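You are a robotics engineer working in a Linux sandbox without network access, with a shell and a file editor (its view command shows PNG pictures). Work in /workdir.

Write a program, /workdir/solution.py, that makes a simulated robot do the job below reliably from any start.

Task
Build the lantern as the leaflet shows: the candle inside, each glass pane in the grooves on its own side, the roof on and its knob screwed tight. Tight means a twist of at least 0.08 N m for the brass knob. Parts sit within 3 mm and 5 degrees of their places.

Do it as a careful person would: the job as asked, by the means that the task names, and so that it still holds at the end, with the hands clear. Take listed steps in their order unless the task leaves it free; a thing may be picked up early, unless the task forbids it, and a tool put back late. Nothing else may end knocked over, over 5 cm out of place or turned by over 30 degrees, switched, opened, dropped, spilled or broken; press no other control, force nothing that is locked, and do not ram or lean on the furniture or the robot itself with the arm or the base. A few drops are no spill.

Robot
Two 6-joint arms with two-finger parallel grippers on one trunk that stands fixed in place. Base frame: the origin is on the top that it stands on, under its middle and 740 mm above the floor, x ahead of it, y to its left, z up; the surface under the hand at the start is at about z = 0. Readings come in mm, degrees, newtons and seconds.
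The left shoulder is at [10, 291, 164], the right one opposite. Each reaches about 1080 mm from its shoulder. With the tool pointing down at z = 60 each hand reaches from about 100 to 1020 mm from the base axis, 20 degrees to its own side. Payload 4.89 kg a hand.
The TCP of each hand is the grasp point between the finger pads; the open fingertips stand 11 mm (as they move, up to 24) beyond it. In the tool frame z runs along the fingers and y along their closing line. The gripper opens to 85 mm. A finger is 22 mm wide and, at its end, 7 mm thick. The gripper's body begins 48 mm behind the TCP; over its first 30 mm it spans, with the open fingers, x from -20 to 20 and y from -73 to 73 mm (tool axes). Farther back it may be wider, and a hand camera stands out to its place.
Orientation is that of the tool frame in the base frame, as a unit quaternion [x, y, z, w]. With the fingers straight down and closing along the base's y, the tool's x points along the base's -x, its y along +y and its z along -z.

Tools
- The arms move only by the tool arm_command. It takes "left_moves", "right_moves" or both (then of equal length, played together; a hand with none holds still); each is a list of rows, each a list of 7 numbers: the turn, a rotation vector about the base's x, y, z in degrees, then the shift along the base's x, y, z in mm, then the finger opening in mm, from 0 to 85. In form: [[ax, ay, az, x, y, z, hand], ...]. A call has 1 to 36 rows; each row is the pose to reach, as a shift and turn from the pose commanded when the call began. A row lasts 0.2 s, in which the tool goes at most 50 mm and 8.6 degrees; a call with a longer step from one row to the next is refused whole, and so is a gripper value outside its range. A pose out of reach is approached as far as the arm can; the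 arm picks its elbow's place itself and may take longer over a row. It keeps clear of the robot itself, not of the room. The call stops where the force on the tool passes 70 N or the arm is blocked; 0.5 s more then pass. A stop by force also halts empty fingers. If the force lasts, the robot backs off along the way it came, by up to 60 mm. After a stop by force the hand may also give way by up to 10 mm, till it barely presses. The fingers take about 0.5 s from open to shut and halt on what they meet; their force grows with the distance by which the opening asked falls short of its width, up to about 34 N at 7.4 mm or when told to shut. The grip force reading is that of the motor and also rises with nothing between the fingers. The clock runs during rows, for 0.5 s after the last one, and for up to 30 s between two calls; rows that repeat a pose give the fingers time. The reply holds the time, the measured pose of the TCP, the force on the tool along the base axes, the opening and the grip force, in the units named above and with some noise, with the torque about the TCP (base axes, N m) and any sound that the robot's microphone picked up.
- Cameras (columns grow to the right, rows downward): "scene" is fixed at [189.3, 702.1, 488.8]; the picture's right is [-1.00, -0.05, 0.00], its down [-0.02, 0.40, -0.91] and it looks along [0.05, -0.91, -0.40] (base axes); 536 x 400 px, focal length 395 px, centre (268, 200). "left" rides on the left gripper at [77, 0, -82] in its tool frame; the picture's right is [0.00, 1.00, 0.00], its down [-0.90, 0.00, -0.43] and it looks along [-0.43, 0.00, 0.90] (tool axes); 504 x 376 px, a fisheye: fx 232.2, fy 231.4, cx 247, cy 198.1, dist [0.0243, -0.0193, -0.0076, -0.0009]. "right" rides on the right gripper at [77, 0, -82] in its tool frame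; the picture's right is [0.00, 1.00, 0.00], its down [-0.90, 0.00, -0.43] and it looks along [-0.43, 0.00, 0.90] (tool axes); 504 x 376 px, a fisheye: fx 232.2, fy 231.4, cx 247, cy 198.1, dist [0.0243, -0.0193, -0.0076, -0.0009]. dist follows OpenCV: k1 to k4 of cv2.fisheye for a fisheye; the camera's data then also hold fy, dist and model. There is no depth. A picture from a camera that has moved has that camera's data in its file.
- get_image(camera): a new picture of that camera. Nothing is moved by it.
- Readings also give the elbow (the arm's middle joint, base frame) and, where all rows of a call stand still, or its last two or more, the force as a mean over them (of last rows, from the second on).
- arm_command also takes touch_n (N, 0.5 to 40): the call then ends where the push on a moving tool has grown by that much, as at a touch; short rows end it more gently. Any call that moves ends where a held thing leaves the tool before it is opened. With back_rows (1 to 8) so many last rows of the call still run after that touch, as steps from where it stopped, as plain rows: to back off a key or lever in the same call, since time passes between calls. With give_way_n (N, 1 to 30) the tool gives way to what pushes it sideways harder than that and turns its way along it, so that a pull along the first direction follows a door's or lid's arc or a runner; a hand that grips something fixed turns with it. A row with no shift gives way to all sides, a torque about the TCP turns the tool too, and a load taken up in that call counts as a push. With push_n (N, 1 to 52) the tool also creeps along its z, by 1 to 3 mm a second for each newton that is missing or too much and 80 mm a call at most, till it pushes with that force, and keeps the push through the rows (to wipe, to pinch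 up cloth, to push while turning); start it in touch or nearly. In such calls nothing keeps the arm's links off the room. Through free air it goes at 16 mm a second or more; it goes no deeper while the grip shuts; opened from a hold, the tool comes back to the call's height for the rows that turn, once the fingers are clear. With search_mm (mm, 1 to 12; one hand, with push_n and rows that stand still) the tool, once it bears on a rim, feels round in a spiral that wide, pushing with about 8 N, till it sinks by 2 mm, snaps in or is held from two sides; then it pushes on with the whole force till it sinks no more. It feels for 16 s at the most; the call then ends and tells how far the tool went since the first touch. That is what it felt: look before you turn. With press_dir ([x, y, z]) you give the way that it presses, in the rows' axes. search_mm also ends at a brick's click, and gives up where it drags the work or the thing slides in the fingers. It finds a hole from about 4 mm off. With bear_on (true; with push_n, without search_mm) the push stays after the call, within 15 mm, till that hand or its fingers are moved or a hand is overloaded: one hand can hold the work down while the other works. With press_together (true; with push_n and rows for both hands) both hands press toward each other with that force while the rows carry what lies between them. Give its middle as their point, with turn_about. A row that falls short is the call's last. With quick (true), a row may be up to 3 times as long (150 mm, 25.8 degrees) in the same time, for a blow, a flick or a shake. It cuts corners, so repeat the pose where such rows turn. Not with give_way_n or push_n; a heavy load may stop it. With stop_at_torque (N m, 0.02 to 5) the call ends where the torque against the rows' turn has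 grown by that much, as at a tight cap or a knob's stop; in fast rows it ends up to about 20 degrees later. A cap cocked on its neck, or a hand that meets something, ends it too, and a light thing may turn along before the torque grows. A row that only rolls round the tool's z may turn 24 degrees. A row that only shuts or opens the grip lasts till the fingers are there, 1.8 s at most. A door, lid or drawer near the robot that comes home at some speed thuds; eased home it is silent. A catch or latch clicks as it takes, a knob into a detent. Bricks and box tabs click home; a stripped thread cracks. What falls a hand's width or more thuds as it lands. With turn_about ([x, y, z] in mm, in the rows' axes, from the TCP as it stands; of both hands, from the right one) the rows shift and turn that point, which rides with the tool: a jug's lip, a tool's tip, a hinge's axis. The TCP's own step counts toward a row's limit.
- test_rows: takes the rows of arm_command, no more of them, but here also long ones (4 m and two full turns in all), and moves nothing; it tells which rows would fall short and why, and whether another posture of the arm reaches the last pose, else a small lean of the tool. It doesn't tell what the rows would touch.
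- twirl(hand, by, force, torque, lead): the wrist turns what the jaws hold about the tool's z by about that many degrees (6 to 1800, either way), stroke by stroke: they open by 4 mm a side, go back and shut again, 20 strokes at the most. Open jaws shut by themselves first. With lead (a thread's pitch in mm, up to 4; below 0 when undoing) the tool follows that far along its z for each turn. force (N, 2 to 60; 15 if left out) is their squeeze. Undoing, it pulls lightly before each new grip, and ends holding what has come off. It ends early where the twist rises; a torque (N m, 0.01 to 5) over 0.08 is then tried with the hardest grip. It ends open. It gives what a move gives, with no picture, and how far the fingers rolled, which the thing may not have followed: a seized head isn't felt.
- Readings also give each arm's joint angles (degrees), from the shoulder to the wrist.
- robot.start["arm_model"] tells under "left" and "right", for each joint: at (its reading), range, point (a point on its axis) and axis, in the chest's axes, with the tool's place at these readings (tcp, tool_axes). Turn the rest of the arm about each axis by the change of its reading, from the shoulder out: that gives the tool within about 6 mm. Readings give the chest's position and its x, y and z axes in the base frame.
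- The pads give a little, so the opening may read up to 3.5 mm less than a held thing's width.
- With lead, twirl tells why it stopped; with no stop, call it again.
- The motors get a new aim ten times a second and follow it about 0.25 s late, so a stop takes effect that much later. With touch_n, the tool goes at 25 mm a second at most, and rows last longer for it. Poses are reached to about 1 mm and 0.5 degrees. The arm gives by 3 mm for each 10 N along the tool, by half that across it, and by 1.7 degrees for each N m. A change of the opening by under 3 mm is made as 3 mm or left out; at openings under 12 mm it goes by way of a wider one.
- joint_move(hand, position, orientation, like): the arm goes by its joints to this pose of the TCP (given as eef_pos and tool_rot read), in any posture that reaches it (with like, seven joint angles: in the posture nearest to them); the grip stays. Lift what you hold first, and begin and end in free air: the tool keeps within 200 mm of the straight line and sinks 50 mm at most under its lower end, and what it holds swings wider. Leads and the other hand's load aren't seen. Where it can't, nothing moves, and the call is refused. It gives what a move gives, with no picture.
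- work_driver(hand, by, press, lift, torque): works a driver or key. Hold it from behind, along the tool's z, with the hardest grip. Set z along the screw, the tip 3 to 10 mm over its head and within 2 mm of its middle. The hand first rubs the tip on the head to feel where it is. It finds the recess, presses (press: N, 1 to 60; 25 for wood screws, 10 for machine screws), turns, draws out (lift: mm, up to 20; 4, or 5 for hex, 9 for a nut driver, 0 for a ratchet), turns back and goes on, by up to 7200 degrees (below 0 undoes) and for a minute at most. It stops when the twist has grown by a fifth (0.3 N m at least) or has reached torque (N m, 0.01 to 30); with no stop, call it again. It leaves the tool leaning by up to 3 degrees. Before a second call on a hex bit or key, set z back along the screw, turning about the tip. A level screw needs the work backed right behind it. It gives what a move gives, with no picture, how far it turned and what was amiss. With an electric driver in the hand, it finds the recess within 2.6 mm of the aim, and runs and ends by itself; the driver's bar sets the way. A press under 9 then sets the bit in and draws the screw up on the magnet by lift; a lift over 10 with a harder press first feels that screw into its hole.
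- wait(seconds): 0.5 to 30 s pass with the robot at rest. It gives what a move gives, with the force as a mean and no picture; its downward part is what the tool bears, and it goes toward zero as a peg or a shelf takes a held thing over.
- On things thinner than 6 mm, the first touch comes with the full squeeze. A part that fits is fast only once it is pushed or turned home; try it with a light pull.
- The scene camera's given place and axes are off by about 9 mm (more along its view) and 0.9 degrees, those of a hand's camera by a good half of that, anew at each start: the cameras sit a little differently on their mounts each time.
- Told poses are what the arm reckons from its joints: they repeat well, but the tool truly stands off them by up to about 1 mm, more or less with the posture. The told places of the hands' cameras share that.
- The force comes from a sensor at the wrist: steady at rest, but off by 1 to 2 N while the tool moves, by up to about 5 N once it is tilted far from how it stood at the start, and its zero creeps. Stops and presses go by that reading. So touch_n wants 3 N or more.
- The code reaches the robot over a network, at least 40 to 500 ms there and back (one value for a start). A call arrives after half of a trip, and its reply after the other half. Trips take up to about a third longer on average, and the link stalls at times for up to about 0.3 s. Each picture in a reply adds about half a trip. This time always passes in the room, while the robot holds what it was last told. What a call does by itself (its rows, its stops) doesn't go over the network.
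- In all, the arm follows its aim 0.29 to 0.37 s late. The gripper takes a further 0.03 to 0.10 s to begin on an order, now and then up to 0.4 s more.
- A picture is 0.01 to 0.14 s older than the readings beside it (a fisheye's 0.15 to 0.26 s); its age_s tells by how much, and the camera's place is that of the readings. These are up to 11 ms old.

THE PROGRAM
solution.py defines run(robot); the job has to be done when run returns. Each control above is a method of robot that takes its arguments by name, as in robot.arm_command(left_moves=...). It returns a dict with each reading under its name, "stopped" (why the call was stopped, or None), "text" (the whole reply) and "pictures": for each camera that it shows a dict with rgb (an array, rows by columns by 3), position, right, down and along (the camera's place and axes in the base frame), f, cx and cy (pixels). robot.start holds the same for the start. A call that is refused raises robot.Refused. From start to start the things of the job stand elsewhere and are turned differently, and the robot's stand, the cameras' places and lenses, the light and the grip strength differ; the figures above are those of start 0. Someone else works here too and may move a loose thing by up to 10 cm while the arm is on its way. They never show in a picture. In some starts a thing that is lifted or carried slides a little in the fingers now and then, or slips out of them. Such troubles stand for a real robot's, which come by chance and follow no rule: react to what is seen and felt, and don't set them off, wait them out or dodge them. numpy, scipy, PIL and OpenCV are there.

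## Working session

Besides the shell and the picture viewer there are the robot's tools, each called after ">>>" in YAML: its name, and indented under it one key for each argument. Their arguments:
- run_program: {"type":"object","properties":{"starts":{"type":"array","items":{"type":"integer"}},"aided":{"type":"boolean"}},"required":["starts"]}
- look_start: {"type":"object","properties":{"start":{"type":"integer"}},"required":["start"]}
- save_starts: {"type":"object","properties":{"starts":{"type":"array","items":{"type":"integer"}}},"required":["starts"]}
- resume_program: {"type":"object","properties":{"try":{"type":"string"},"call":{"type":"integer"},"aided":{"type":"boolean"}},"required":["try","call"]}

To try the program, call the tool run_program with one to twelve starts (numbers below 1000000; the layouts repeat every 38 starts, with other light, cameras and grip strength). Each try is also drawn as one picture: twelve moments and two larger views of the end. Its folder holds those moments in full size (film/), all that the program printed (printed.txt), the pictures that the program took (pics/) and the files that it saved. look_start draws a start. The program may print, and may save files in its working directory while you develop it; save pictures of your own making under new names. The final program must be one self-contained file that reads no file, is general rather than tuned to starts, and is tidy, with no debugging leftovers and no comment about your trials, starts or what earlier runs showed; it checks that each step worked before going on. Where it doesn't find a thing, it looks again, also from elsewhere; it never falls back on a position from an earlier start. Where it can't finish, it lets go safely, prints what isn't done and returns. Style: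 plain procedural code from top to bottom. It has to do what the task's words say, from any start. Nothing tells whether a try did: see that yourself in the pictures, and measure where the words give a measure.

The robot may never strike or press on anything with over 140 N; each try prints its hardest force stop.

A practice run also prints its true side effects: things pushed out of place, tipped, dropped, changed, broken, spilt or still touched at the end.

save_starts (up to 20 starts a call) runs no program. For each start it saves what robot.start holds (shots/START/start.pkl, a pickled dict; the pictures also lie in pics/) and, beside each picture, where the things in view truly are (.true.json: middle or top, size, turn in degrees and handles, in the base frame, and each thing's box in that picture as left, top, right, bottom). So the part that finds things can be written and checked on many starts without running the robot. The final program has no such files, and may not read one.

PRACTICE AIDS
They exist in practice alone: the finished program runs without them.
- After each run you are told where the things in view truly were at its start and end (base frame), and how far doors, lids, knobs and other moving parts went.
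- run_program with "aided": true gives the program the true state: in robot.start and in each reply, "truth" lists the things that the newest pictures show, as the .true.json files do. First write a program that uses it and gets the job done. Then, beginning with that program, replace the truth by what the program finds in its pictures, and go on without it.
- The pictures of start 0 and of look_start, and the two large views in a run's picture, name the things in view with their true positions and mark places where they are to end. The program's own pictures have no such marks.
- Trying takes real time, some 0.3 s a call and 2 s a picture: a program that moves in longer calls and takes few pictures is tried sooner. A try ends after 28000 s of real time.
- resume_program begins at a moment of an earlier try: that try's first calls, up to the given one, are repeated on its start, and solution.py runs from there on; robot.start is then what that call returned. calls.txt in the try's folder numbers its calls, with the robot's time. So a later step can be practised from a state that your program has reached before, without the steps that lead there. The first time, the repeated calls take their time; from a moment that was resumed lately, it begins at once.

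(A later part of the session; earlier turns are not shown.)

```bash
cd /workdir && cat dev/core.py dev/plan.py
```

```text
import cv2
import numpy as np
from scipy.optimize import least_squares
from scipy.spatial.transform import Rotation

HANDS = ("left", "right")
SIDE = {"left": 1, "right": -1}
OTHER = {"left": "right", "right": "left"}
DOWN = np.diag([-1.0, 1.0, -1.0])
UP = np.array([0.0, 0.0, 1.0])
CAMERA_AT = np.array([77.0, 0.0, -82.0])

PANES = ("red", "yellow", "green", "blue")
POSTS = ("post 1", "post 2", "post 3", "post 4")
PARTS = ("candle", *POSTS, *PANES, "roof", "knob")
COLOURS = (*PANES, "white", "dark", "copper", "wood")

state = {}


class Trouble(Exception):
    """A step did not work out."""


# ---------------------------------------------------------------- geometry

def vec(*values):
    return np.array(values, float)


def at_height(point, z):
    return vec(point[0], point[1], z)


def wrap(angle, period=360.0):
    return (angle + period / 2) % period - period / 2


def turn(rotvec):
    return Rotation.from_rotvec(rotvec, degrees=True).as_matrix()


def turn_of(matrix):
    return Rotation.from_matrix(matrix).as_rotvec(degrees=True)


def spin(yaw):
    return turn([0.0, 0.0, yaw])


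def heading(direction):
    return float(np.degrees(np.arctan2(direction[1], direction[0])))


def frame(position, axes=None):
    pose = np.eye(4)
    pose[:3, 3] = position
    if axes is not None:
        pose[:3, :3] = axes
    return pose


def standing(position, yaw=0.0):
    return frame(position, spin(yaw))


def pointing_down(position, yaw):
    return frame(position, spin(yaw) @ DOWN)


def shifted(pose, shift):
    return frame(pose[:3, 3] + shift, pose[:3, :3])


def at_level(pose, z):
    return frame(at_height(pose[:3, 3], z), pose[:3, :3])


def raised(pose, z):
    """The pose, lifted to the height z if it is below it."""
    return at_level(pose, max(z, pose[2, 3]))


def apply(pose, points):
    return np.asarray(points, float) @ pose[:3, :3].T + pose[:3, 3]


def ring(radius, z, count=8, first=0.0):
    angles = np.radians(first + 360 * np.arange(count) / count)
    return np.stack([radius * np.cos(angles), radius * np.sin(angles), np.full(count, float(z))], 1)


def lattice(xs, ys, zs):
    return np.array([(x, y, z) for x in xs for y in ys for z in zs], float)


def yaw_of(pose):
    return heading(pose[:3, 0])


def lean_of(pose):
    return float(np.degrees(np.arccos(min(1.0, abs(pose[2, 2])))))


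SOCKETS = [standing(spin(yaw) @ vec(-45, -45, 4), yaw) for yaw in (0, 90, 180, 270)]


def gap_between(a, b):
    return np.linalg.norm(a[:3, 3] - b[:3, 3]), np.linalg.norm(turn_of(a[:3, :3] @ b[:3, :3].T))


# ---------------------------------------------------------------- moving the arms

def order(method, **arguments):
    reply = getattr(state["robot"], method)(**arguments)
    state["reply"] = reply
    return reply


def reading(hand, name):
    return np.array(state["reply"][hand + "_" + name], float)


def tool_pose(hand):
    return frame(reading(hand, "eef_pos"), Rotation.from_quat(reading(hand, "tool_rot")).as_matrix())


def row_to(aim, pose, gap):
    rotation = turn_of(pose[:3, :3] @ aim[:3, :3].T)
    return [float(v) for v in (*rotation, *(pose[:3, 3] - aim[:3, 3]), gap)]


def steps_between(a, b, step, swing=8.0):
    rotation = turn_of(b[:3, :3] @ a[:3, :3].T)
    shift = b[:3, 3] - a[:3, 3]
    count = max(1, int(np.ceil(max(np.linalg.norm(shift) / step, np.linalg.norm(rotation) / swing))))
    return [frame(a[:3, 3] + shift * k / count, turn(rotation * k / count) @ a[:3, :3])
            for k in range(1, count + 1)]


def move(hand, *poses, gap=None, step=40.0, rest=1, **options):
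    """Take the tool through the poses in straight lines; returns why it stopped, or None."""
    arm = state[hand]
    arm["gap"] = arm["gap"] if gap is None else gap
    path = [arm["aim"]]
    for pose in poses or [arm["aim"]]:
        path += steps_between(path[-1], pose, step)
    path = path[1:] + [path[-1]] * rest
    for first in range(0, len(path), 36):
        part = path[first:first + 36]
        rows = [row_to(arm["aim"], pose, arm["gap"]) for pose in part]
        reply = order("arm_command", **{hand + "_moves": rows}, **options)
        off, twist = gap_between(tool_pose(hand), part[-1])
        short = off > 6 or twist > 3
        if reply["stopped"] or short or "push_n" in options or "give_way_n" in options:
            arm["aim"] = tool_pose(hand)
            return reply["stopped"] or ("fell short" if short and not options else None)
        arm["aim"] = part[-1]
    return None


def go(hand, *poses, **options):
    reason = move(hand, *poses, **options)
    if reason:
        raise Trouble(f"the {hand} arm stopped: {reason}")


# ---------------------------------------------------------------- cameras

def axes_of(picture):
    u, _, v = np.linalg.svd(np.stack([picture["right"], picture["down"], picture["along"]], 1))
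    return u @ v


def corrected(picture, fix):
    """The camera of a picture with the found errors of its mount and lens taken out."""
    return {"rgb": picture["rgb"], "picture": picture,
            "pose": frame(picture["position"], axes_of(picture)) @ frame(fix[:3], turn(fix[3:6])),
            "focal": vec(picture["f"], picture["fy"]) * (1 + fix[6] / 100),
            "centre": vec(picture["cx"], picture["cy"]) + fix[7:9],
            "dist": np.asarray(picture["dist"], float) + [fix[9] / 100, 0, 0, 0]}


def project(view, points):
    local = (np.asarray(points, float) - view["pose"][:3, 3]) @ view["pose"][:3, :3]
    radius = np.hypot(local[..., 0], local[..., 1]) + 1e-9
    angle = np.arctan2(radius, local[..., 2])
    bent = angle * np.polyval([*view["dist"][::-1], 1], np.minimum(angle, 1.35) ** 2)
    return view["centre"] + view["focal"] * local[..., :2] * (bent / radius)[..., None]


def rays(view, pixels):
    flat = (np.asarray(pixels, float) - view["centre"]) / view["focal"]
    bent = np.linalg.norm(flat, axis=-1) + 1e-9
    angle = bent
    for _ in range(5):
        angle = bent / np.polyval([*view["dist"][::-1], 1], np.minimum(angle, 1.35) ** 2)
    local = np.concatenate([flat * (np.sin(angle) / bent)[..., None], np.cos(angle)[..., None]], -1)
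    return local @ view["pose"][:3, :3].T


def on_level(view, pixels, z):
    origin, way = view["pose"][:3, 3], rays(view, pixels)
    return origin + way * ((z - origin[2]) / np.minimum(way[..., 2], -1e-3))[..., None]


def sample(image, pixels, smooth=cv2.INTER_LINEAR):
    pixels = np.asarray(pixels, np.float32)
    return cv2.remap(image, pixels[..., 0], pixels[..., 1], smooth)


def level_grid(centre, half, pitch, z):
    xs, ys = (middle + np.arange(-reach, reach + pitch / 2, pitch) for middle, reach in zip(centre, half * np.ones(2)))
    return np.stack(np.broadcast_arrays(xs[None, :], ys[:, None], float(z)), -1)


def unhidden(view, points, screens=()):
    """Which points lie in the picture, clear of the hand's own fingers and of the given blocks."""
    pixels = project(view, points)
    height, width = view["rgb"].shape[:2]
    inside = (np.abs(pixels - [width / 2, height / 2]) < [width / 2 - 4, height / 2 - 4]).all(-1)
    inside &= np.linalg.norm(pixels - [width / 2, height / 2], axis=-1) < 0.48 * width
    to_tool = np.linalg.inv(view["tool"])
    eye, local = apply(to_tool, view["pose"][:3, 3]), apply(to_tool, points)
    tips = 26 - 13 * (view["gap"] / 85) ** 2
    for x in (12.0, 0.0, -12.0):
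        share = (eye[0] - x) / np.maximum(eye[0] - local[..., 0], 1e-6)
        cut = eye + (local - eye) * share[..., None]
        fingers = (np.abs(cut[..., 1]) > view["gap"] / 2 - 1) & (np.abs(cut[..., 1]) < 75) & (cut[..., 2] < tips)
        inside &= ~((share < 1) & (fingers | (cut[..., 2] < -40)))
    for pose, (x, y, low, high) in screens:
        eye = (view["pose"][:3, 3] - pose[:3, 3]) @ pose[:3, :3]
        way = (points - view["pose"][:3, 3]) @ pose[:3, :3] + 1e-9
        near, far = (vec(-x, -y, low) + 0.5 - eye) / way, (vec(x, y, high) - 0.5 - eye) / way
        enter, leave = np.minimum(near, far).max(-1), np.maximum(near, far).min(-1)
        inside &= ~((enter < np.minimum(leave, 1)) & (leave > 0))
    return inside


def look(hand):
    order("wait", seconds=0.5)
    picture = state["robot"].get_image(camera=hand)["pictures"][hand]
    tool = frame(reading(hand, "eef_pos"), axes_of(picture) @ state[hand]["mount"])
    view = corrected({**picture, "position": apply(tool, CAMERA_AT)}, state[hand]["fix"])
    held = state[hand]["held"]
    load = {held["name"]: tool @ np.linalg.inv(held["grip"])} if held else {}
    return {**view, "tool": tool, "gap": float(reading(hand, "finger_gap")), "load": load}


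def table_grain(view, grid):
    """The table's fine markings as seen from above, and where they can be trusted."""
    rgb = view["rgb"].astype(np.float32)
    woody = ((rgb[..., 0] > 60) & (rgb[..., 0] > 1.2 * rgb[..., 2])).astype(np.uint8)
    woody = cv2.erode(cv2.morphologyEx(woody, cv2.MORPH_CLOSE, np.ones((5, 5))), np.ones((5, 5)))
    pixels = project(view, grid)
    grain = sample(np.log(rgb.mean(2) + 8), pixels, cv2.INTER_CUBIC)
    offset = grid - view["pose"][:3, 3]
    steep = np.hypot(offset[..., 0], offset[..., 1]) < -1.15 * offset[..., 2]
    usable = sample(woody, pixels, cv2.INTER_NEAREST) * steep
    return cv2.GaussianBlur(grain, (0, 0), 1) - cv2.GaussianBlur(grain, (0, 0), 4), usable


def match_grain(first, second, grid, reach):
    """Pairs of table points at which two top views show the same marking."""
    half = 14
    rim = half + reach + 1
    usable = np.zeros_like(first[1])
    usable[rim:-rim, rim:-rim] = cv2.erode(first[1] & second[1], np.ones((33, 33)))[rim:-rim, rim:-rim]
    corners = cv2.goodFeaturesToTrack(first[0], 250, 0.003, 14, mask=usable, blockSize=9)
    pairs = []
    for x, y in [] if corners is None else corners[:, 0].astype(int):
        window = second[0][y - rim + 1:y + rim, x - rim + 1:x + rim]
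        score = cv2.matchTemplate(window, first[0][y - half:y + half + 1, x - half:x + half + 1], cv2.TM_CCOEFF_NORMED)
        _, best, _, (i, j) = cv2.minMaxLoc(score)
        if best < 0.7 or min(i, j) == 0 or max(i, j) == 2 * reach:
            continue
        s = score[j - 1:j + 2, i - 1:i + 2]
        skew = (s[2, 2] + s[0, 0] - s[2, 0] - s[0, 2]) / 4
        curve = np.array([[s[1, 0] + s[1, 2] - 2 * best, skew], [skew, s[0, 1] + s[2, 1] - 2 * best]])
        if np.linalg.eigvalsh(curve)[1] < -0.03:
            slide = vec(i, j) - reach - np.linalg.solve(curve, [(s[1, 2] - s[1, 0]) / 2, (s[2, 1] - s[0, 1]) / 2])
            pairs.append([grid[y, x], grid[y, x] + vec(*slide, 0)])
    return np.array(pairs).reshape(-1, 2, 3)


def calibrate(views):
    """Errors of a hand camera's mount and lens, from views of the table that have to agree."""
    spread = vec(3, 3, 6, 0.6, 0.6, 0.6, 3, 3, 3, 3, 0.15, 0.15)
    grid = level_grid(np.mean([view["tool"][:3, 3] for view in views], 0), 330, 1.0, 0)

    def adjusted(fix):
        result = [corrected(view["picture"], fix) for view in views]
        for new, view in zip(result, views):
            pivot = view["tool"][:3, 3]
            new["pose"] = frame(pivot, turn([fix[10], fix[11], 0])) @ frame(-pivot) @ new["pose"]
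        return result

    def misfit(fix):
        cameras = adjusted(fix)
        apart = np.concatenate([(on_level(cameras[i], a, 0) - on_level(cameras[j], b, 0))[:, :2].ravel()
                                for i, j, a, b in links])
        return np.r_[np.sign(apart) * np.sqrt(np.log1p((apart / scatter) ** 2)), 3 * fix / spread]

    fix = np.zeros(12)
    for reach, scatter in ((20, 2.0), (4, 0.6), (2, 0.3)):
        cameras = adjusted(fix)
        grains = [table_grain(camera, grid) for camera in cameras]
        links = []
        for j in range(len(views)):
            for i in range(j):
                pairs = match_grain(grains[i], grains[j], grid, reach)
                links.append((i, j, project(cameras[i], pairs[:, 0]), project(cameras[j], pairs[:, 1])))
        solved = least_squares(misfit, fix, x_scale=spread, max_nfev=25)
        fix = solved.x
    return fix, int((np.abs(solved.fun[:-12]) < 1).sum() // 2)

# ---------------------------------------------------------------- keeping clear

BLOCKS = {"base": [(60, 60, 0, 22)], "candle": [(17, 17, 0, 33)], "knob": [(12, 12, 0, 26)],
          "roof": [(60, 60, 0, 14), (35, 35, 0, 26), (13, 13, 0, 64)], "post": [(8, 8, 0, 130)],
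          "pane": [(41, 2, 0, 108)], "rack": [(32, 32, 0, 22)], "tray": [(57, 30, 0, 20)],
          "leaflet": [(210, 165, -130, 0)]}
STAND = [(frame([0, 0, 0]), (48, 48, 0, 60)), (frame([0, 0, 0]), (76, 27, 60, 112)),
         (frame([0, 0, 100], turn([0, -15, 0])), (22, 15, 0, 800))]


def kind(name):
    return "pane" if name in PANES else name.split()[0]


def arm_points(hand, poses):
    """Shoulder, elbow, wrist points and sideways direction for tool poses, and how far inside its range the arm is."""
    side, shoulder = SIDE[hand], state[hand]["shoulder"]
    along = poses[:, :3, 2]
    wrist = poses[:, :3, 3] - 242 * along
    offset = wrist - shoulder
    radius = np.hypot(offset[:, 0], offset[:, 1])
    azimuth = np.arctan2(offset[:, 1], offset[:, 0]) + side * np.arcsin(np.minimum(1, 134 / radius))
    ahead = np.stack([np.cos(azimuth), np.sin(azimuth), 0 * azimuth], 1)
    inward = side * np.cross(ahead, UP)
    link = side * np.cross(inward, along)
    bent = np.linalg.norm(link, axis=1)
    link /= bent[:, None] + 1e-9
    forearm = wrist - 100 * link - 134 * inward
    span = np.linalg.norm(forearm - shoulder, axis=1)
    rise = np.arctan2(forearm[:, 2] - shoulder[2], ((forearm - shoulder) * ahead).sum(1))
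    rise += np.arccos(np.clip((span ** 2 + 425 ** 2 - 392 ** 2) / (850 * span), -1, 1))
    elbow = shoulder + 425 * (np.cos(rise)[:, None] * ahead + np.sin(rise)[:, None] * UP)
    roll = np.degrees(np.arccos(np.clip(-(poses[:, :3, 0] * link).sum(1), -1, 1)))
    slack = np.min([radius - 155, 812 - span, span - 150, 3 * (171 - roll), 200 * (bent - 0.3),
                    3 * (110 - np.degrees(np.abs(azimuth)))], 0)
    return shoulder + 0 * elbow, elbow, forearm, wrist, inward, slack


def beads(a, b, radius, count):
    """Spheres (x, y, z, radius) strung from a to b."""
    centres = np.stack([a + (b - a) * t for t in np.linspace(0, 1, count)], -2)
    return np.concatenate([centres, np.full(centres.shape[:-1] + (1,), float(radius))], -1)


def hand_spheres(gap):
    tips = 24 - 13 * (gap / 85) ** 2
    spheres = [(0, 0, -122, 40), (0, 0, -160, 42), (0, 0, -200, 42), (80, 0, -88, 27), (52, 0, -120, 20), (0, 0, -70, 22)]
    for side in (-1, 1):
        spheres += [(x, side * (gap / 2 + 5), z, 6) for x in (-5, 5) for z in (tips - 6, tips - 18)]
        spheres += [(0, side * (gap / 2 + 12), -18, 14), (0, side * (gap / 4 + 33), -45, 19), (0, side * 45, -72, 22),
                    (0, side * 22, -85, 24)]
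    return np.array(spheres, float)


def arm_spheres(hand, poses, gap, load=()):
    """Spheres around the shoulder, the rest of the arm and the hand with its load, and the arm's slack."""
    shoulder, elbow, forearm, wrist, inward, slack = arm_points(hand, poses)
    upper = np.concatenate([beads(shoulder - 120 * UP, shoulder, 68, 4),
                            beads(shoulder + 55 * inward, shoulder + 165 * inward, 62, 4),
                            beads(shoulder + 138 * inward, elbow + 138 * inward, 54, 9)], 1)
    lower = np.concatenate([beads(elbow + 20 * inward, elbow + 150 * inward, 58, 3), beads(elbow, forearm, 46, 9),
                            beads(forearm, forearm + 134 * inward, 46, 4), beads(forearm + 134 * inward, wrist, 46, 3)], 1)
    local = np.concatenate([hand_spheres(gap), np.reshape(load, (-1, 4))])
    tool = np.repeat(local[None], len(poses), 0)
    tool[..., :3] = np.einsum("nij,kj->nki", poses[:, :3, :3], local[:, :3]) + poses[:, None, :3, 3]
    return upper, lower, tool, slack


def blocks(things, without=()):
    return [(pose, size) for name, pose in things.items() if name not in without for size in BLOCKS[kind(name)]]


def from_blocks(spheres, listed):
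    """Least distance of each row of spheres from the blocks."""
    least = np.full(spheres.shape[:-1], np.inf)
    for pose, (x, y, low, high) in listed:
        local = (spheres[..., :3] - pose[:3, 3]) @ pose[:3, :3] - [0, 0, (low + high) / 2]
        least = np.minimum(least, np.linalg.norm(np.maximum(np.abs(local) - [x, y, (high - low) / 2], 0), axis=-1))
    return (least - spheres[..., 3]).min(-1)


def from_spheres(a, b):
    apart = np.linalg.norm(a[:, :, None, :3] - b[:, None, :, :3], axis=-1)
    return (apart - a[:, :, None, 3] - b[:, None, :, 3]).min((1, 2))


def clearance(hand, poses, gap, without=(), load=()):
    """How much room is left at each pose; below zero it is out of reach or touches something."""
    upper, lower, tool, slack = arm_spheres(hand, np.array(poses), gap, load)
    neighbour = np.concatenate(arm_spheres(OTHER[hand], parked(OTHER[hand])[None], 85)[:3], 1)
    arm = np.concatenate([upper[:, 4:], lower], 1)
    return np.min([slack, from_blocks(arm, blocks(state["things"]) + STAND) - 4,
                   from_blocks(tool, blocks(state["things"], without) + STAND),
                   from_spheres(tool, upper) - 18, from_spheres(np.concatenate([arm, tool], 1), neighbour) - 20], 0)


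def corners_of(listed):
    return np.concatenate([apply(pose, lattice([-x, x], [-y, y], [low, high])) for pose, (x, y, low, high) in listed])


def load_spheres(name, grip):
    corners = corners_of(blocks({name: np.linalg.inv(grip)}))
    return np.c_[corners, np.full(len(corners), 5.0)]


def travel_height(pose, load=()):
    """Height of the tool at which the fingers and their load pass over all the parts."""
    hang = max([26.0] + [-(pose[:3, :3] @ sphere[:3])[2] for sphere in load])
    return corners_of(blocks(state["things"], ["leaflet"]) + STAND[:2])[:, 2].max() + 28 + hang


def swing(start, goal, vias, extra):
    """Poses along straight legs, the tool turning about the vertical the short way plus extra degrees."""
    angle = wrap(heading(goal[:3, 1]) - heading(start[:3, 1])) + extra
    rest = turn_of(spin(-angle) @ goal[:3, :3] @ start[:3, :3].T)
    corners = np.array([start[:3, 3], *vias, goal[:3, 3]])
    marks = np.r_[0, np.cumsum(np.linalg.norm(np.diff(corners, axis=0), axis=1) + 1e-6)]
    count = 1 + int(max(marks[-1] / 38, (abs(angle) + np.linalg.norm(rest)) / 7.5))
    return [frame([np.interp(t * marks[-1], marks, corners[:, k]) for k in range(3)],
                  spin(angle * t) @ turn(rest * t) @ start[:3, :3]) for t in np.linspace(0, 1, count + 1)]


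def travel(hand, goal, gap=None):
    """Go up, over everything and down to the goal by the route that leaves most room."""
    arm = state[hand]
    if np.linalg.norm((goal - arm["aim"])[:2, 3]) < 6 and gap_between(goal, arm["aim"])[1] < 5:
        return go(hand, goal, gap=gap)
    load = load_spheres(arm["held"]["name"], arm["held"]["grip"]) if arm["held"] else ()
    level = max(travel_height(arm["aim"], load), travel_height(goal, load))
    routes = []
    for height in (level, level + 70, level + 150):
        for vias in ([], [(320, 0)], [(280, 120 * SIDE[hand])], [(330, -150 * SIDE[hand])], [(430, 150 * SIDE[hand])]):
            for extra in (0, 360, -360):
                path = swing(raised(arm["aim"], height), raised(goal, height), [at_height(v, height) for v in vias], extra)
                room = clearance(hand, path, max(arm["gap"], gap or 0), load=load)
                routes.append((min(room.min(), 15) - 0.05 * len(path) - 0.01 * (height - level), room.min(), path))
        if max(route[1] for route in routes) > 8:
            break
    _, room, path = max(routes, key=lambda route: route[0])
    if room < -6:
        raise Trouble(f"no free way for the {hand} arm")
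    go(hand, path[0], rest=0)
    go(hand, *path[1:], goal, gap=gap)


def parked(hand):
    return pointing_down([190, 170 * SIDE[hand], 640], 0)


def make_way_for(hand):
    other = OTHER[hand]
    if gap_between(state[other]["aim"], parked(other))[0] > 10:
        travel(other, parked(other))
```

```bash
cd /workdir && cat dev/job.py
```

```text
# ---------------------------------------------------------------- choosing how to move a part

GRIP_HEIGHT = {"candle": 30.5, "post": 118, "pane": 102, "roof": 58, "knob": 32}
GRIP_EVERY = {"candle": 15, "post": 90, "pane": 180, "roof": 90, "knob": 15}
WIDTH = {"candle": 37, "post": 16, "pane": 3, "roof": 28, "knob": 25.5}
OPENING = {"candle": 58, "post": 36, "pane": 24, "roof": 50, "knob": 45}
DEPTH = {"candle": 7, "post": 18, "pane": 112, "roof": 9, "knob": 5}
LOOK_FROM = {"candle": 15, "post": 65, "pane": 30, "roof": 20, "knob": 15}
TOUCH = {"candle": 4, "post": 7, "pane": 5, "roof": 6, "knob": 4}
PLAY = {"candle": 1.2, "post": 1.8, "pane": 1.2, "roof": 1.1, "knob": 1.1}
SHORTFALL = {"candle": 2.5, "post": 6, "pane": 10, "roof": 3, "knob": 1.8}
SEARCHES = ([(0, 0), (1, 0), (-1, 0), (0, 0.8), (0, -0.8), (2, 0), (-2, 0), (0, 0)],
            [(0, 0), (1, 1), (-1, -1), (1, -1), (-1, 1), (3, 0), (-3, 0), (0, 1.8), (0, -1.8), (0, 0)])


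def grips_of(name):
    """Poses of the tool, in the part's frame, at which it can hold the part; each with its lean."""
    return [(abs(lean), pointing_down([0, 0, GRIP_HEIGHT[kind(name)] - 12], yaw) @
             frame([0, 0, 0], turn([0, lean, 0])) @ frame(-12 * UP))
            for lean in (0, -15, 15, -28) for yaw in range(0, 360, GRIP_EVERY[kind(name)])]


def places_of(name, first_side=None):
    """Poses in the base's frame at which the part is where it belongs."""
    if kind(name) == "post":
        return free_sockets()
    if kind(name) == "pane":
        side = 90 * (PANES.index(name) + (state["first side"] if first_side is None else first_side))
        return [standing(spin(side) @ vec(0, -45, 22), side + flip) for flip in (0, 180)]
    height = {"candle": 22, "roof": 125, "knob": 184}[name]
    return [standing(height * UP, yaw) for yaw in range(0, 360, 90 if name == "roof" else 60)]


def column_room(hand, poses, name, load=()):
    """Room for the hand on its way straight down to each of the poses."""
    columns = [shifted(pose, UP * t * max(0, travel_height(pose, load) - pose[2, 3]))
               for pose in poses for t in (0, 0.25, 0.55, 1)]
    return clearance(hand, columns, OPENING[kind(name)], [name]).reshape(-1, 4).min(1)


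def turn_cost(a, b):
    return 0.008 * abs(wrap(heading(a[:3, 1]) - heading(b[:3, 1])))


def best_place(hand, name, grip, places):
    """Merit of the best of the places for a part that is held with this grip, and that place."""
    poses = [state["things"]["base"] @ place @ grip for place in places]
    room = column_room(hand, poses, name, load_spheres(name, grip))
    merits = [min(r, 12) - turn_cost(pose, pointing_down([0, 0, 0], 0)) for r, pose in zip(room, poses)]
    return max(merits), places[int(np.argmax(merits))]


def best_grip(name, places):
    """Merit of the best way to take the part to one of the places, with the hand and the grip for it."""
    best = (-np.inf, None, None)
    for hand in HANDS:
        grips = grips_of(name)
        poses = [state["things"][name] @ grip for _, grip in grips]
        merits = [min(room, 12) - 0.25 * lean - turn_cost(pose, state[hand]["aim"]) - (state[hand]["aim"][2, 3] > 600) * 2
                  - 4 * sum(gap_between(pose, failed)[1] < 20 for failed in state["failed grips"])
                  for room, (lean, _), pose in zip(column_room(hand, poses, name), grips, poses)]
        for k in np.argsort(merits)[::-1]:
            if merits[k] > best[0]:
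                shortage = min(0, best_place(hand, name, grips[k][1], places)[0] - 10)
                best = max(best, (merits[k] + shortage, hand, grips[k][1]), key=lambda way: way[0])
    return best


def roomiest(hand, poses):
    """The first of the poses that leaves the hand enough room, or else the one that leaves most."""
    held = state[hand]["held"]
    load = load_spheres(held["name"], held["grip"]) if held else ()
    poses = [raised(pose, travel_height(pose, load)) for pose in poses]
    return poses[int(np.argmax(np.minimum(clearance(hand, poses, state[hand]["gap"], load=load), 10)))]


def level_shift(pose, x, y):
    """The tool's pose shifted along the level directions of its own x and y."""
    across = pose[:3, 1] * [1, 1, 0]
    return shifted(pose, x * np.cross(UP, across) + y * across)


# ---------------------------------------------------------------- taking a part

def locate(name, views, shift, least=0.35):
    """Correct the pose of a thing that stands about where it was last seen."""
    pose, shares = fit_edges(views, name, state["things"][name], spread_of(name, shift))
    if shares.min() < least:
        raise Trouble(f"the {name} is not where it was")
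    record(name, pose)
    return pose


def check_hold(hand):
    held = state[hand]["held"]
    if abs(reading(hand, "finger_gap") - WIDTH[kind(held["name"])]) > 2:
        raise Trouble(f"the {held['name']} is not between the fingers")


def look_at_load(hand, lifted=True):
    """Take a picture and correct from it how the part sits in the fingers; once lifted, it may slide down or swing."""
    check_hold(hand)
    held, view = state[hand]["held"], look(hand)
    name, across = held["name"], view["tool"][:3, 1]
    pose = view["load"][name]
    pads = frame(apply(pose, UP * (GRIP_HEIGHT[kind(name)] - 8)), np.stack([np.cross(across, UP), across, UP], 1))
    x, z, pitch = (0.4, 4, 2.5) if lifted else (1.2, 0.3, 0.05)
    if kind(name) in ENDS:
        pose = fit_ends(view, name, pose, pads, vec(x, z, pitch))
        pose = fit_edges([view], name, pose, (0, 0.4, 0, 0.2, 0, 0.4), (2.5, 1.5), pads)[0]
    else:
        yaw, pitch = 0.5 * (name == "roof"), pitch * (name != "knob")
        slid, better = fit_edges([view], name, pose, (x, 0.4, z, 0.2, pitch, yaw), (10, 5, 2.5, 1.5), pads)
        pose, share = fit_edges([view], name, pose, (x, 0.4, 0.3, 0.2, 0.1, yaw), (2.5, 1.5), pads)
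        if better[0] > share[0] + 0.1:
            pose = slid
    held["grip"] = np.linalg.inv(pose) @ view["tool"]
    view["load"][name] = pose
    return view


def take(name):
    """Look at the part from two sides, grip it and lift it; returns the hand that holds it."""
    things = state["things"]
    if name not in things:
        raise Trouble(f"the {name} is not to be seen")
    if name == PANES[0]:
        state["first side"] = max(range(4), key=lambda side: min(
            best_grip(pane, places_of(pane, side))[0] for pane in PANES if pane in things))
    merit, hand, grip = best_grip(name, places_of(name))
    if merit < -14:
        raise Trouble(f"no arm can get at the {name}")
    make_way_for(hand)
    state["hand"] = hand
    goal = things[name] @ grip
    travel(hand, roomiest(hand, [level_shift(goal, x, y) for x in (-30, 0, 30) for y in (65, -65)]), gap=OPENING[kind(name)])
    views = [look(hand)]
    seen = refine(name, things[name], views)[0]
    things[name] = standing(seen[:3, 3], yaw_of(things[name]) + wrap(yaw_of(seen) - yaw_of(things[name]), 90))
    goal = things[name] @ grip
    locate(name, views, 2)
    travel(hand, shifted(goal, 52 * UP))
    views.append(look(hand))
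    pose = locate(name, views if kind(name) == "pane" else views[1:], 2)
    upright = standing(pose[:3, 3], yaw_of(pose))
    goal = shifted(upright @ grip, apply(pose, grip[:3, 3]) - apply(upright, grip[:3, 3]))
    if kind(name) == "post":
        pose = turn_to_grooves(views, pose)
        upright = standing(pose[:3, 3], yaw_of(pose))
    settle(hand, shifted(goal, 45 * UP), np.zeros(3), 0.7)
    state["failed grips"].append(goal)
    go(hand, shifted(state[hand]["aim"], -45 * UP), step=5, touch_n=6)
    go(hand, gap=0, rest=2)
    tool = tool_pose(hand)
    things.pop(name)
    state[hand]["held"] = {"name": name, "grip": centred(tool, pose, name), "from": state[hand]["aim"]}
    look_at_load(hand, lifted=False)
    go(hand, shifted(state[hand]["aim"], 24 * UP), step=4, rest=0)
    check_hold(hand)
    state["failed grips"].clear()
    return hand


def centred(tool, pose, name):
    """The grip on a part that stood at the pose, once the pads have centred and straightened it."""
    grip = np.linalg.inv(pose) @ tool
    across = grip[:3, 1] * [1, 1, 0]
    if kind(name) in ("post", "pane"):
        across = np.round(across)
    across /= np.linalg.norm(across)
    axes = turn(np.degrees(np.cross(grip[:3, 1], across))) @ grip[:3, :3]
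    return frame(grip[:3, 3] - across * (grip[:3, 3] @ across), axes)


# ---------------------------------------------------------------- putting a part in

def settle(hand, goal, point, tolerance):
    """Bring a point that rides with the tool over its goal, trying out the arm's small steps."""
    aim, lags, tried = goal, [], []
    for _ in range(6):
        go(hand, aim)
        reached = apply(tool_pose(hand), point)
        error = np.linalg.norm((reached - apply(goal, point))[:2])
        if error < tolerance:
            return
        tried.append((error, aim))
        lags.append((reached - apply(aim, point)) * [1, 1, 0])
        aim = shifted(goal, -np.mean(lags, 0))
    go(hand, min(tried, key=lambda entry: entry[0])[1])


def seat_for(name, place, views):
    """Where the part has to go: a pane between its two posts as they stand, any other part by the base."""
    seat = state["things"]["base"] @ place
    if kind(name) != "pane":
        return seat
    tops = []
    for post in sorted(POSTS, key=lambda post: np.linalg.norm(state["things"][post][:3, 3] - seat[:3, 3]))[:2]:
        pose, _ = fit_edges(views, post, state["things"][post], (0.3, 0.3, 0, 0.25, 0.25, 1), (2, 1.5))
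        tops.append(apply(pose, 130 * UP))
    yaw = yaw_of(seat) + wrap(heading(tops[1] - tops[0]) - yaw_of(seat), 180)
    return standing(at_height(np.mean(tops, 0), seat[2, 3]), yaw)


def way_in(hand, name, seat):
    """Poses of the tool that take the part from just above the rim to a little below its seat.

    A pane dips one corner into its groove first, eases that post outward and then levels out.
    """
    grip, depth = state[hand]["held"]["grip"], DEPTH[kind(name)]
    poses = [shifted(seat, UP * (depth + 5)) @ grip]
    if kind(name) == "pane":
        entries = [[seat @ frame([side * (41 + x), 0, depth + z], turn([0, side * tilt, 0])) @ frame([-41 * side, 0, 0]) @ grip
                    for x, z, tilt in ((-1.8, 5, 6), (-1.8, -5, 6), (1.6, -5, 6), (1.6, -5, 0), (0, -7, 0))] for side in (1, -1)]
        stages = max(entries, key=lambda stages: clearance(hand, stages[:2], 3).min())
        poses = stages[:1] + [pose for a, b in zip(stages, stages[1:]) for pose in steps_between(a, b, 1.2, 0.8)]
        depth -= 12
    heights = np.r_[np.arange(depth + 4, depth - 6, -1), np.arange(depth - 6, 10, -3), np.arange(min(depth - 6, 10), -6, -1)]
    return poses + [shifted(seat, UP * height) @ grip for height in heights]


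def sink(hand, name, seat, poses):
    """Lower the part through the poses till it touches; returns how far above its seat it is then."""
    grip = state[hand]["held"]["grip"]
    settle(hand, poses[0], np.linalg.inv(grip)[:3, 3], 0.3)
    lag = (state[hand]["aim"] - poses[0])[:3, 3]
    move(hand, *[shifted(pose, lag) for pose in poses[1:]], rest=0, touch_n=TOUCH[kind(name)])
    check_hold(hand)
    return (tool_pose(hand) @ np.linalg.inv(grip))[2, 3] - seat[2, 3]


def feel_in(hand, name, place, search):
    """Look from close by and try the offsets of the search in turn; returns whether the part has gone in."""
    held, depth = state[hand]["held"], DEPTH[kind(name)]
    hover = shifted(state["things"]["base"] @ place @ held["grip"], UP * (depth + LOOK_FROM[kind(name)]))
    asides = [level_shift(hover, 0, side * 14 * (kind(name) in ENDS)) for side in (1, -1)]
    travel(hand, min(asides, key=lambda pose: gap_between(pose, state["things"]["base"])[0]))
    views = [look_at_load(hand)]
    if name != "roof":
        locate("base", views, 1.0, 0.3)
    seat, rim = seat_for(name, place, views), depth
    way = way_in(hand, name, seat)
    go(hand, at_level(way[0], hover[2, 3]), rest=0)
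    for x, y in PLAY[kind(name)] * np.array(search):
        poses = [level_shift(pose, x, y) for pose in way]
        above = sink(hand, name, seat, poses)
        if kind(name) == "pane" and SHORTFALL["pane"] < above < depth - 15:
            look_at_load(hand)
            above = sink(hand, name, seat, [shifted(seat, UP * z) @ held["grip"] for z in np.arange(above + 2, -6, -1.5)])
        if above < rim - depth + SHORTFALL[kind(name)]:
            return True
        rim = max(rim, above)
        go(hand, raised(state[hand]["aim"], poses[0][2, 3]), step=4, rest=0)
    return False


def put(hand):
    """Carry the held part to the lantern, feel it into its place and let go."""
    things, held = state["things"], state[hand]["held"]
    name = held["name"]
    place = best_place(hand, name, held["grip"], places_of(name))[1]
    back = -150 if name == "roof" else -60
    for search in SEARCHES:
        centre = frame(things["base"][:3, 3], (things["base"] @ place @ held["grip"])[:3, :3])
        shifts = ((back, 0), (back, 60), (back, -60), (0, back), (0, -back), (0, 0))
        travel(hand, roomiest(hand, [level_shift(centre, x, y) for x, y in shifts]))
        locate("base", [look_at_load(hand)], 4)
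        if feel_in(hand, name, place, search):
            break
    else:
        raise Trouble(f"the {name} does not go in")
    go(hand, shifted(state[hand]["aim"], 0.6 * UP), gap=OPENING[kind(name)] - 4, rest=2)
    state[hand]["held"] = None
    state["built"][name] = place
    record("base", things["base"])
    go(hand, shifted(state[hand]["aim"], 52 * UP), step=15)
    view = look(hand)
    pose, share = fit_edges([view], name, things[name], spread_of(name, 2), (3, 1.5))


def tighten(hand):
    """Screw the knob down till the wrist feels it go tight."""
    things = state["things"]
    for _ in range(8):
        knob = things["knob"]
        poses = [pointing_down(knob[:3, 3] + UP * GRIP_HEIGHT["knob"], yaw) for yaw in range(0, 360, 30)]
        room = np.minimum(column_room(hand, poses, "knob"), 60)
        goal = poses[int(np.argmax(room + np.roll(room, 2) + np.roll(room, -2)))]
        travel(hand, shifted(goal, 45 * UP), gap=OPENING["knob"])
        view = look(hand)
        locate("base", [view], 4)
        goal = frame(things["knob"][:3, 3] + UP * GRIP_HEIGHT["knob"], goal[:3, :3])
        settle(hand, shifted(goal, 30 * UP), np.zeros(3), 0.4)
        go(hand, shifted(state[hand]["aim"], -31 * UP), step=5, touch_n=6)
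        reply = order("twirl", hand=hand, by=900, force=15, torque=0.12, lead=1.0)
        state[hand].update(aim=tool_pose(hand), gap=OPENING["knob"])
        state["built"]["knob"] = shifted(state["built"]["knob"], -UP * abs(reply["fingers rolled"]) / 360)
        record("base", things["base"])
        go(hand, shifted(state[hand]["aim"], 45 * UP), step=15)
        if "torque asked for" in (reply["stopped"] or ""):
            return
    raise Trouble("the knob does not go tight")


def begin(robot):
    state.update({"robot": robot, "reply": robot.start, "things": {}, "built": {}, "failed grips": [], "hand": "right"})
    for hand in HANDS:
        pose = tool_pose(hand)
        state[hand] = {"aim": pose, "gap": 85.0, "fix": np.zeros(12), "held": None,
                       "mount": axes_of(robot.start["pictures"][hand]).T @ pose[:3, :3],
                       "shoulder": vec(*robot.start["arm_model"][hand]["point"][0]) + robot.start["chest position"]}


def take_stock():
    """After a mishap: let go of nothing that is held, go up and find everything anew."""
    hand = state["hand"]
    order("wait", seconds=1.0)
    held = state[hand]["held"]
    if held and abs(reading(hand, "finger_gap") - WIDTH[kind(held["name"])]) > 2:
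        state[hand]["held"] = held = None
    if not held:
        move(hand, gap=max(state[hand]["gap"], min(85.0, float(reading(hand, "finger_gap")) + 16)))
    find_all(overview(hand) + overview(OTHER[hand]))


def build_in(name):
    for attempt in range(5):
        try:
            if attempt:
                take_stock()
            return put(state["hand"] if state[state["hand"]]["held"] else take(name))
        except Trouble as trouble:
            print(f"{name}: {trouble}")
    raise Trouble(f"the {name} is not in its place")


def run(robot):
    begin(robot)
    first_survey()
    for name in PARTS:
        build_in(name)
    tighten(state["hand"])
    travel(state["hand"], parked(state["hand"]))
```

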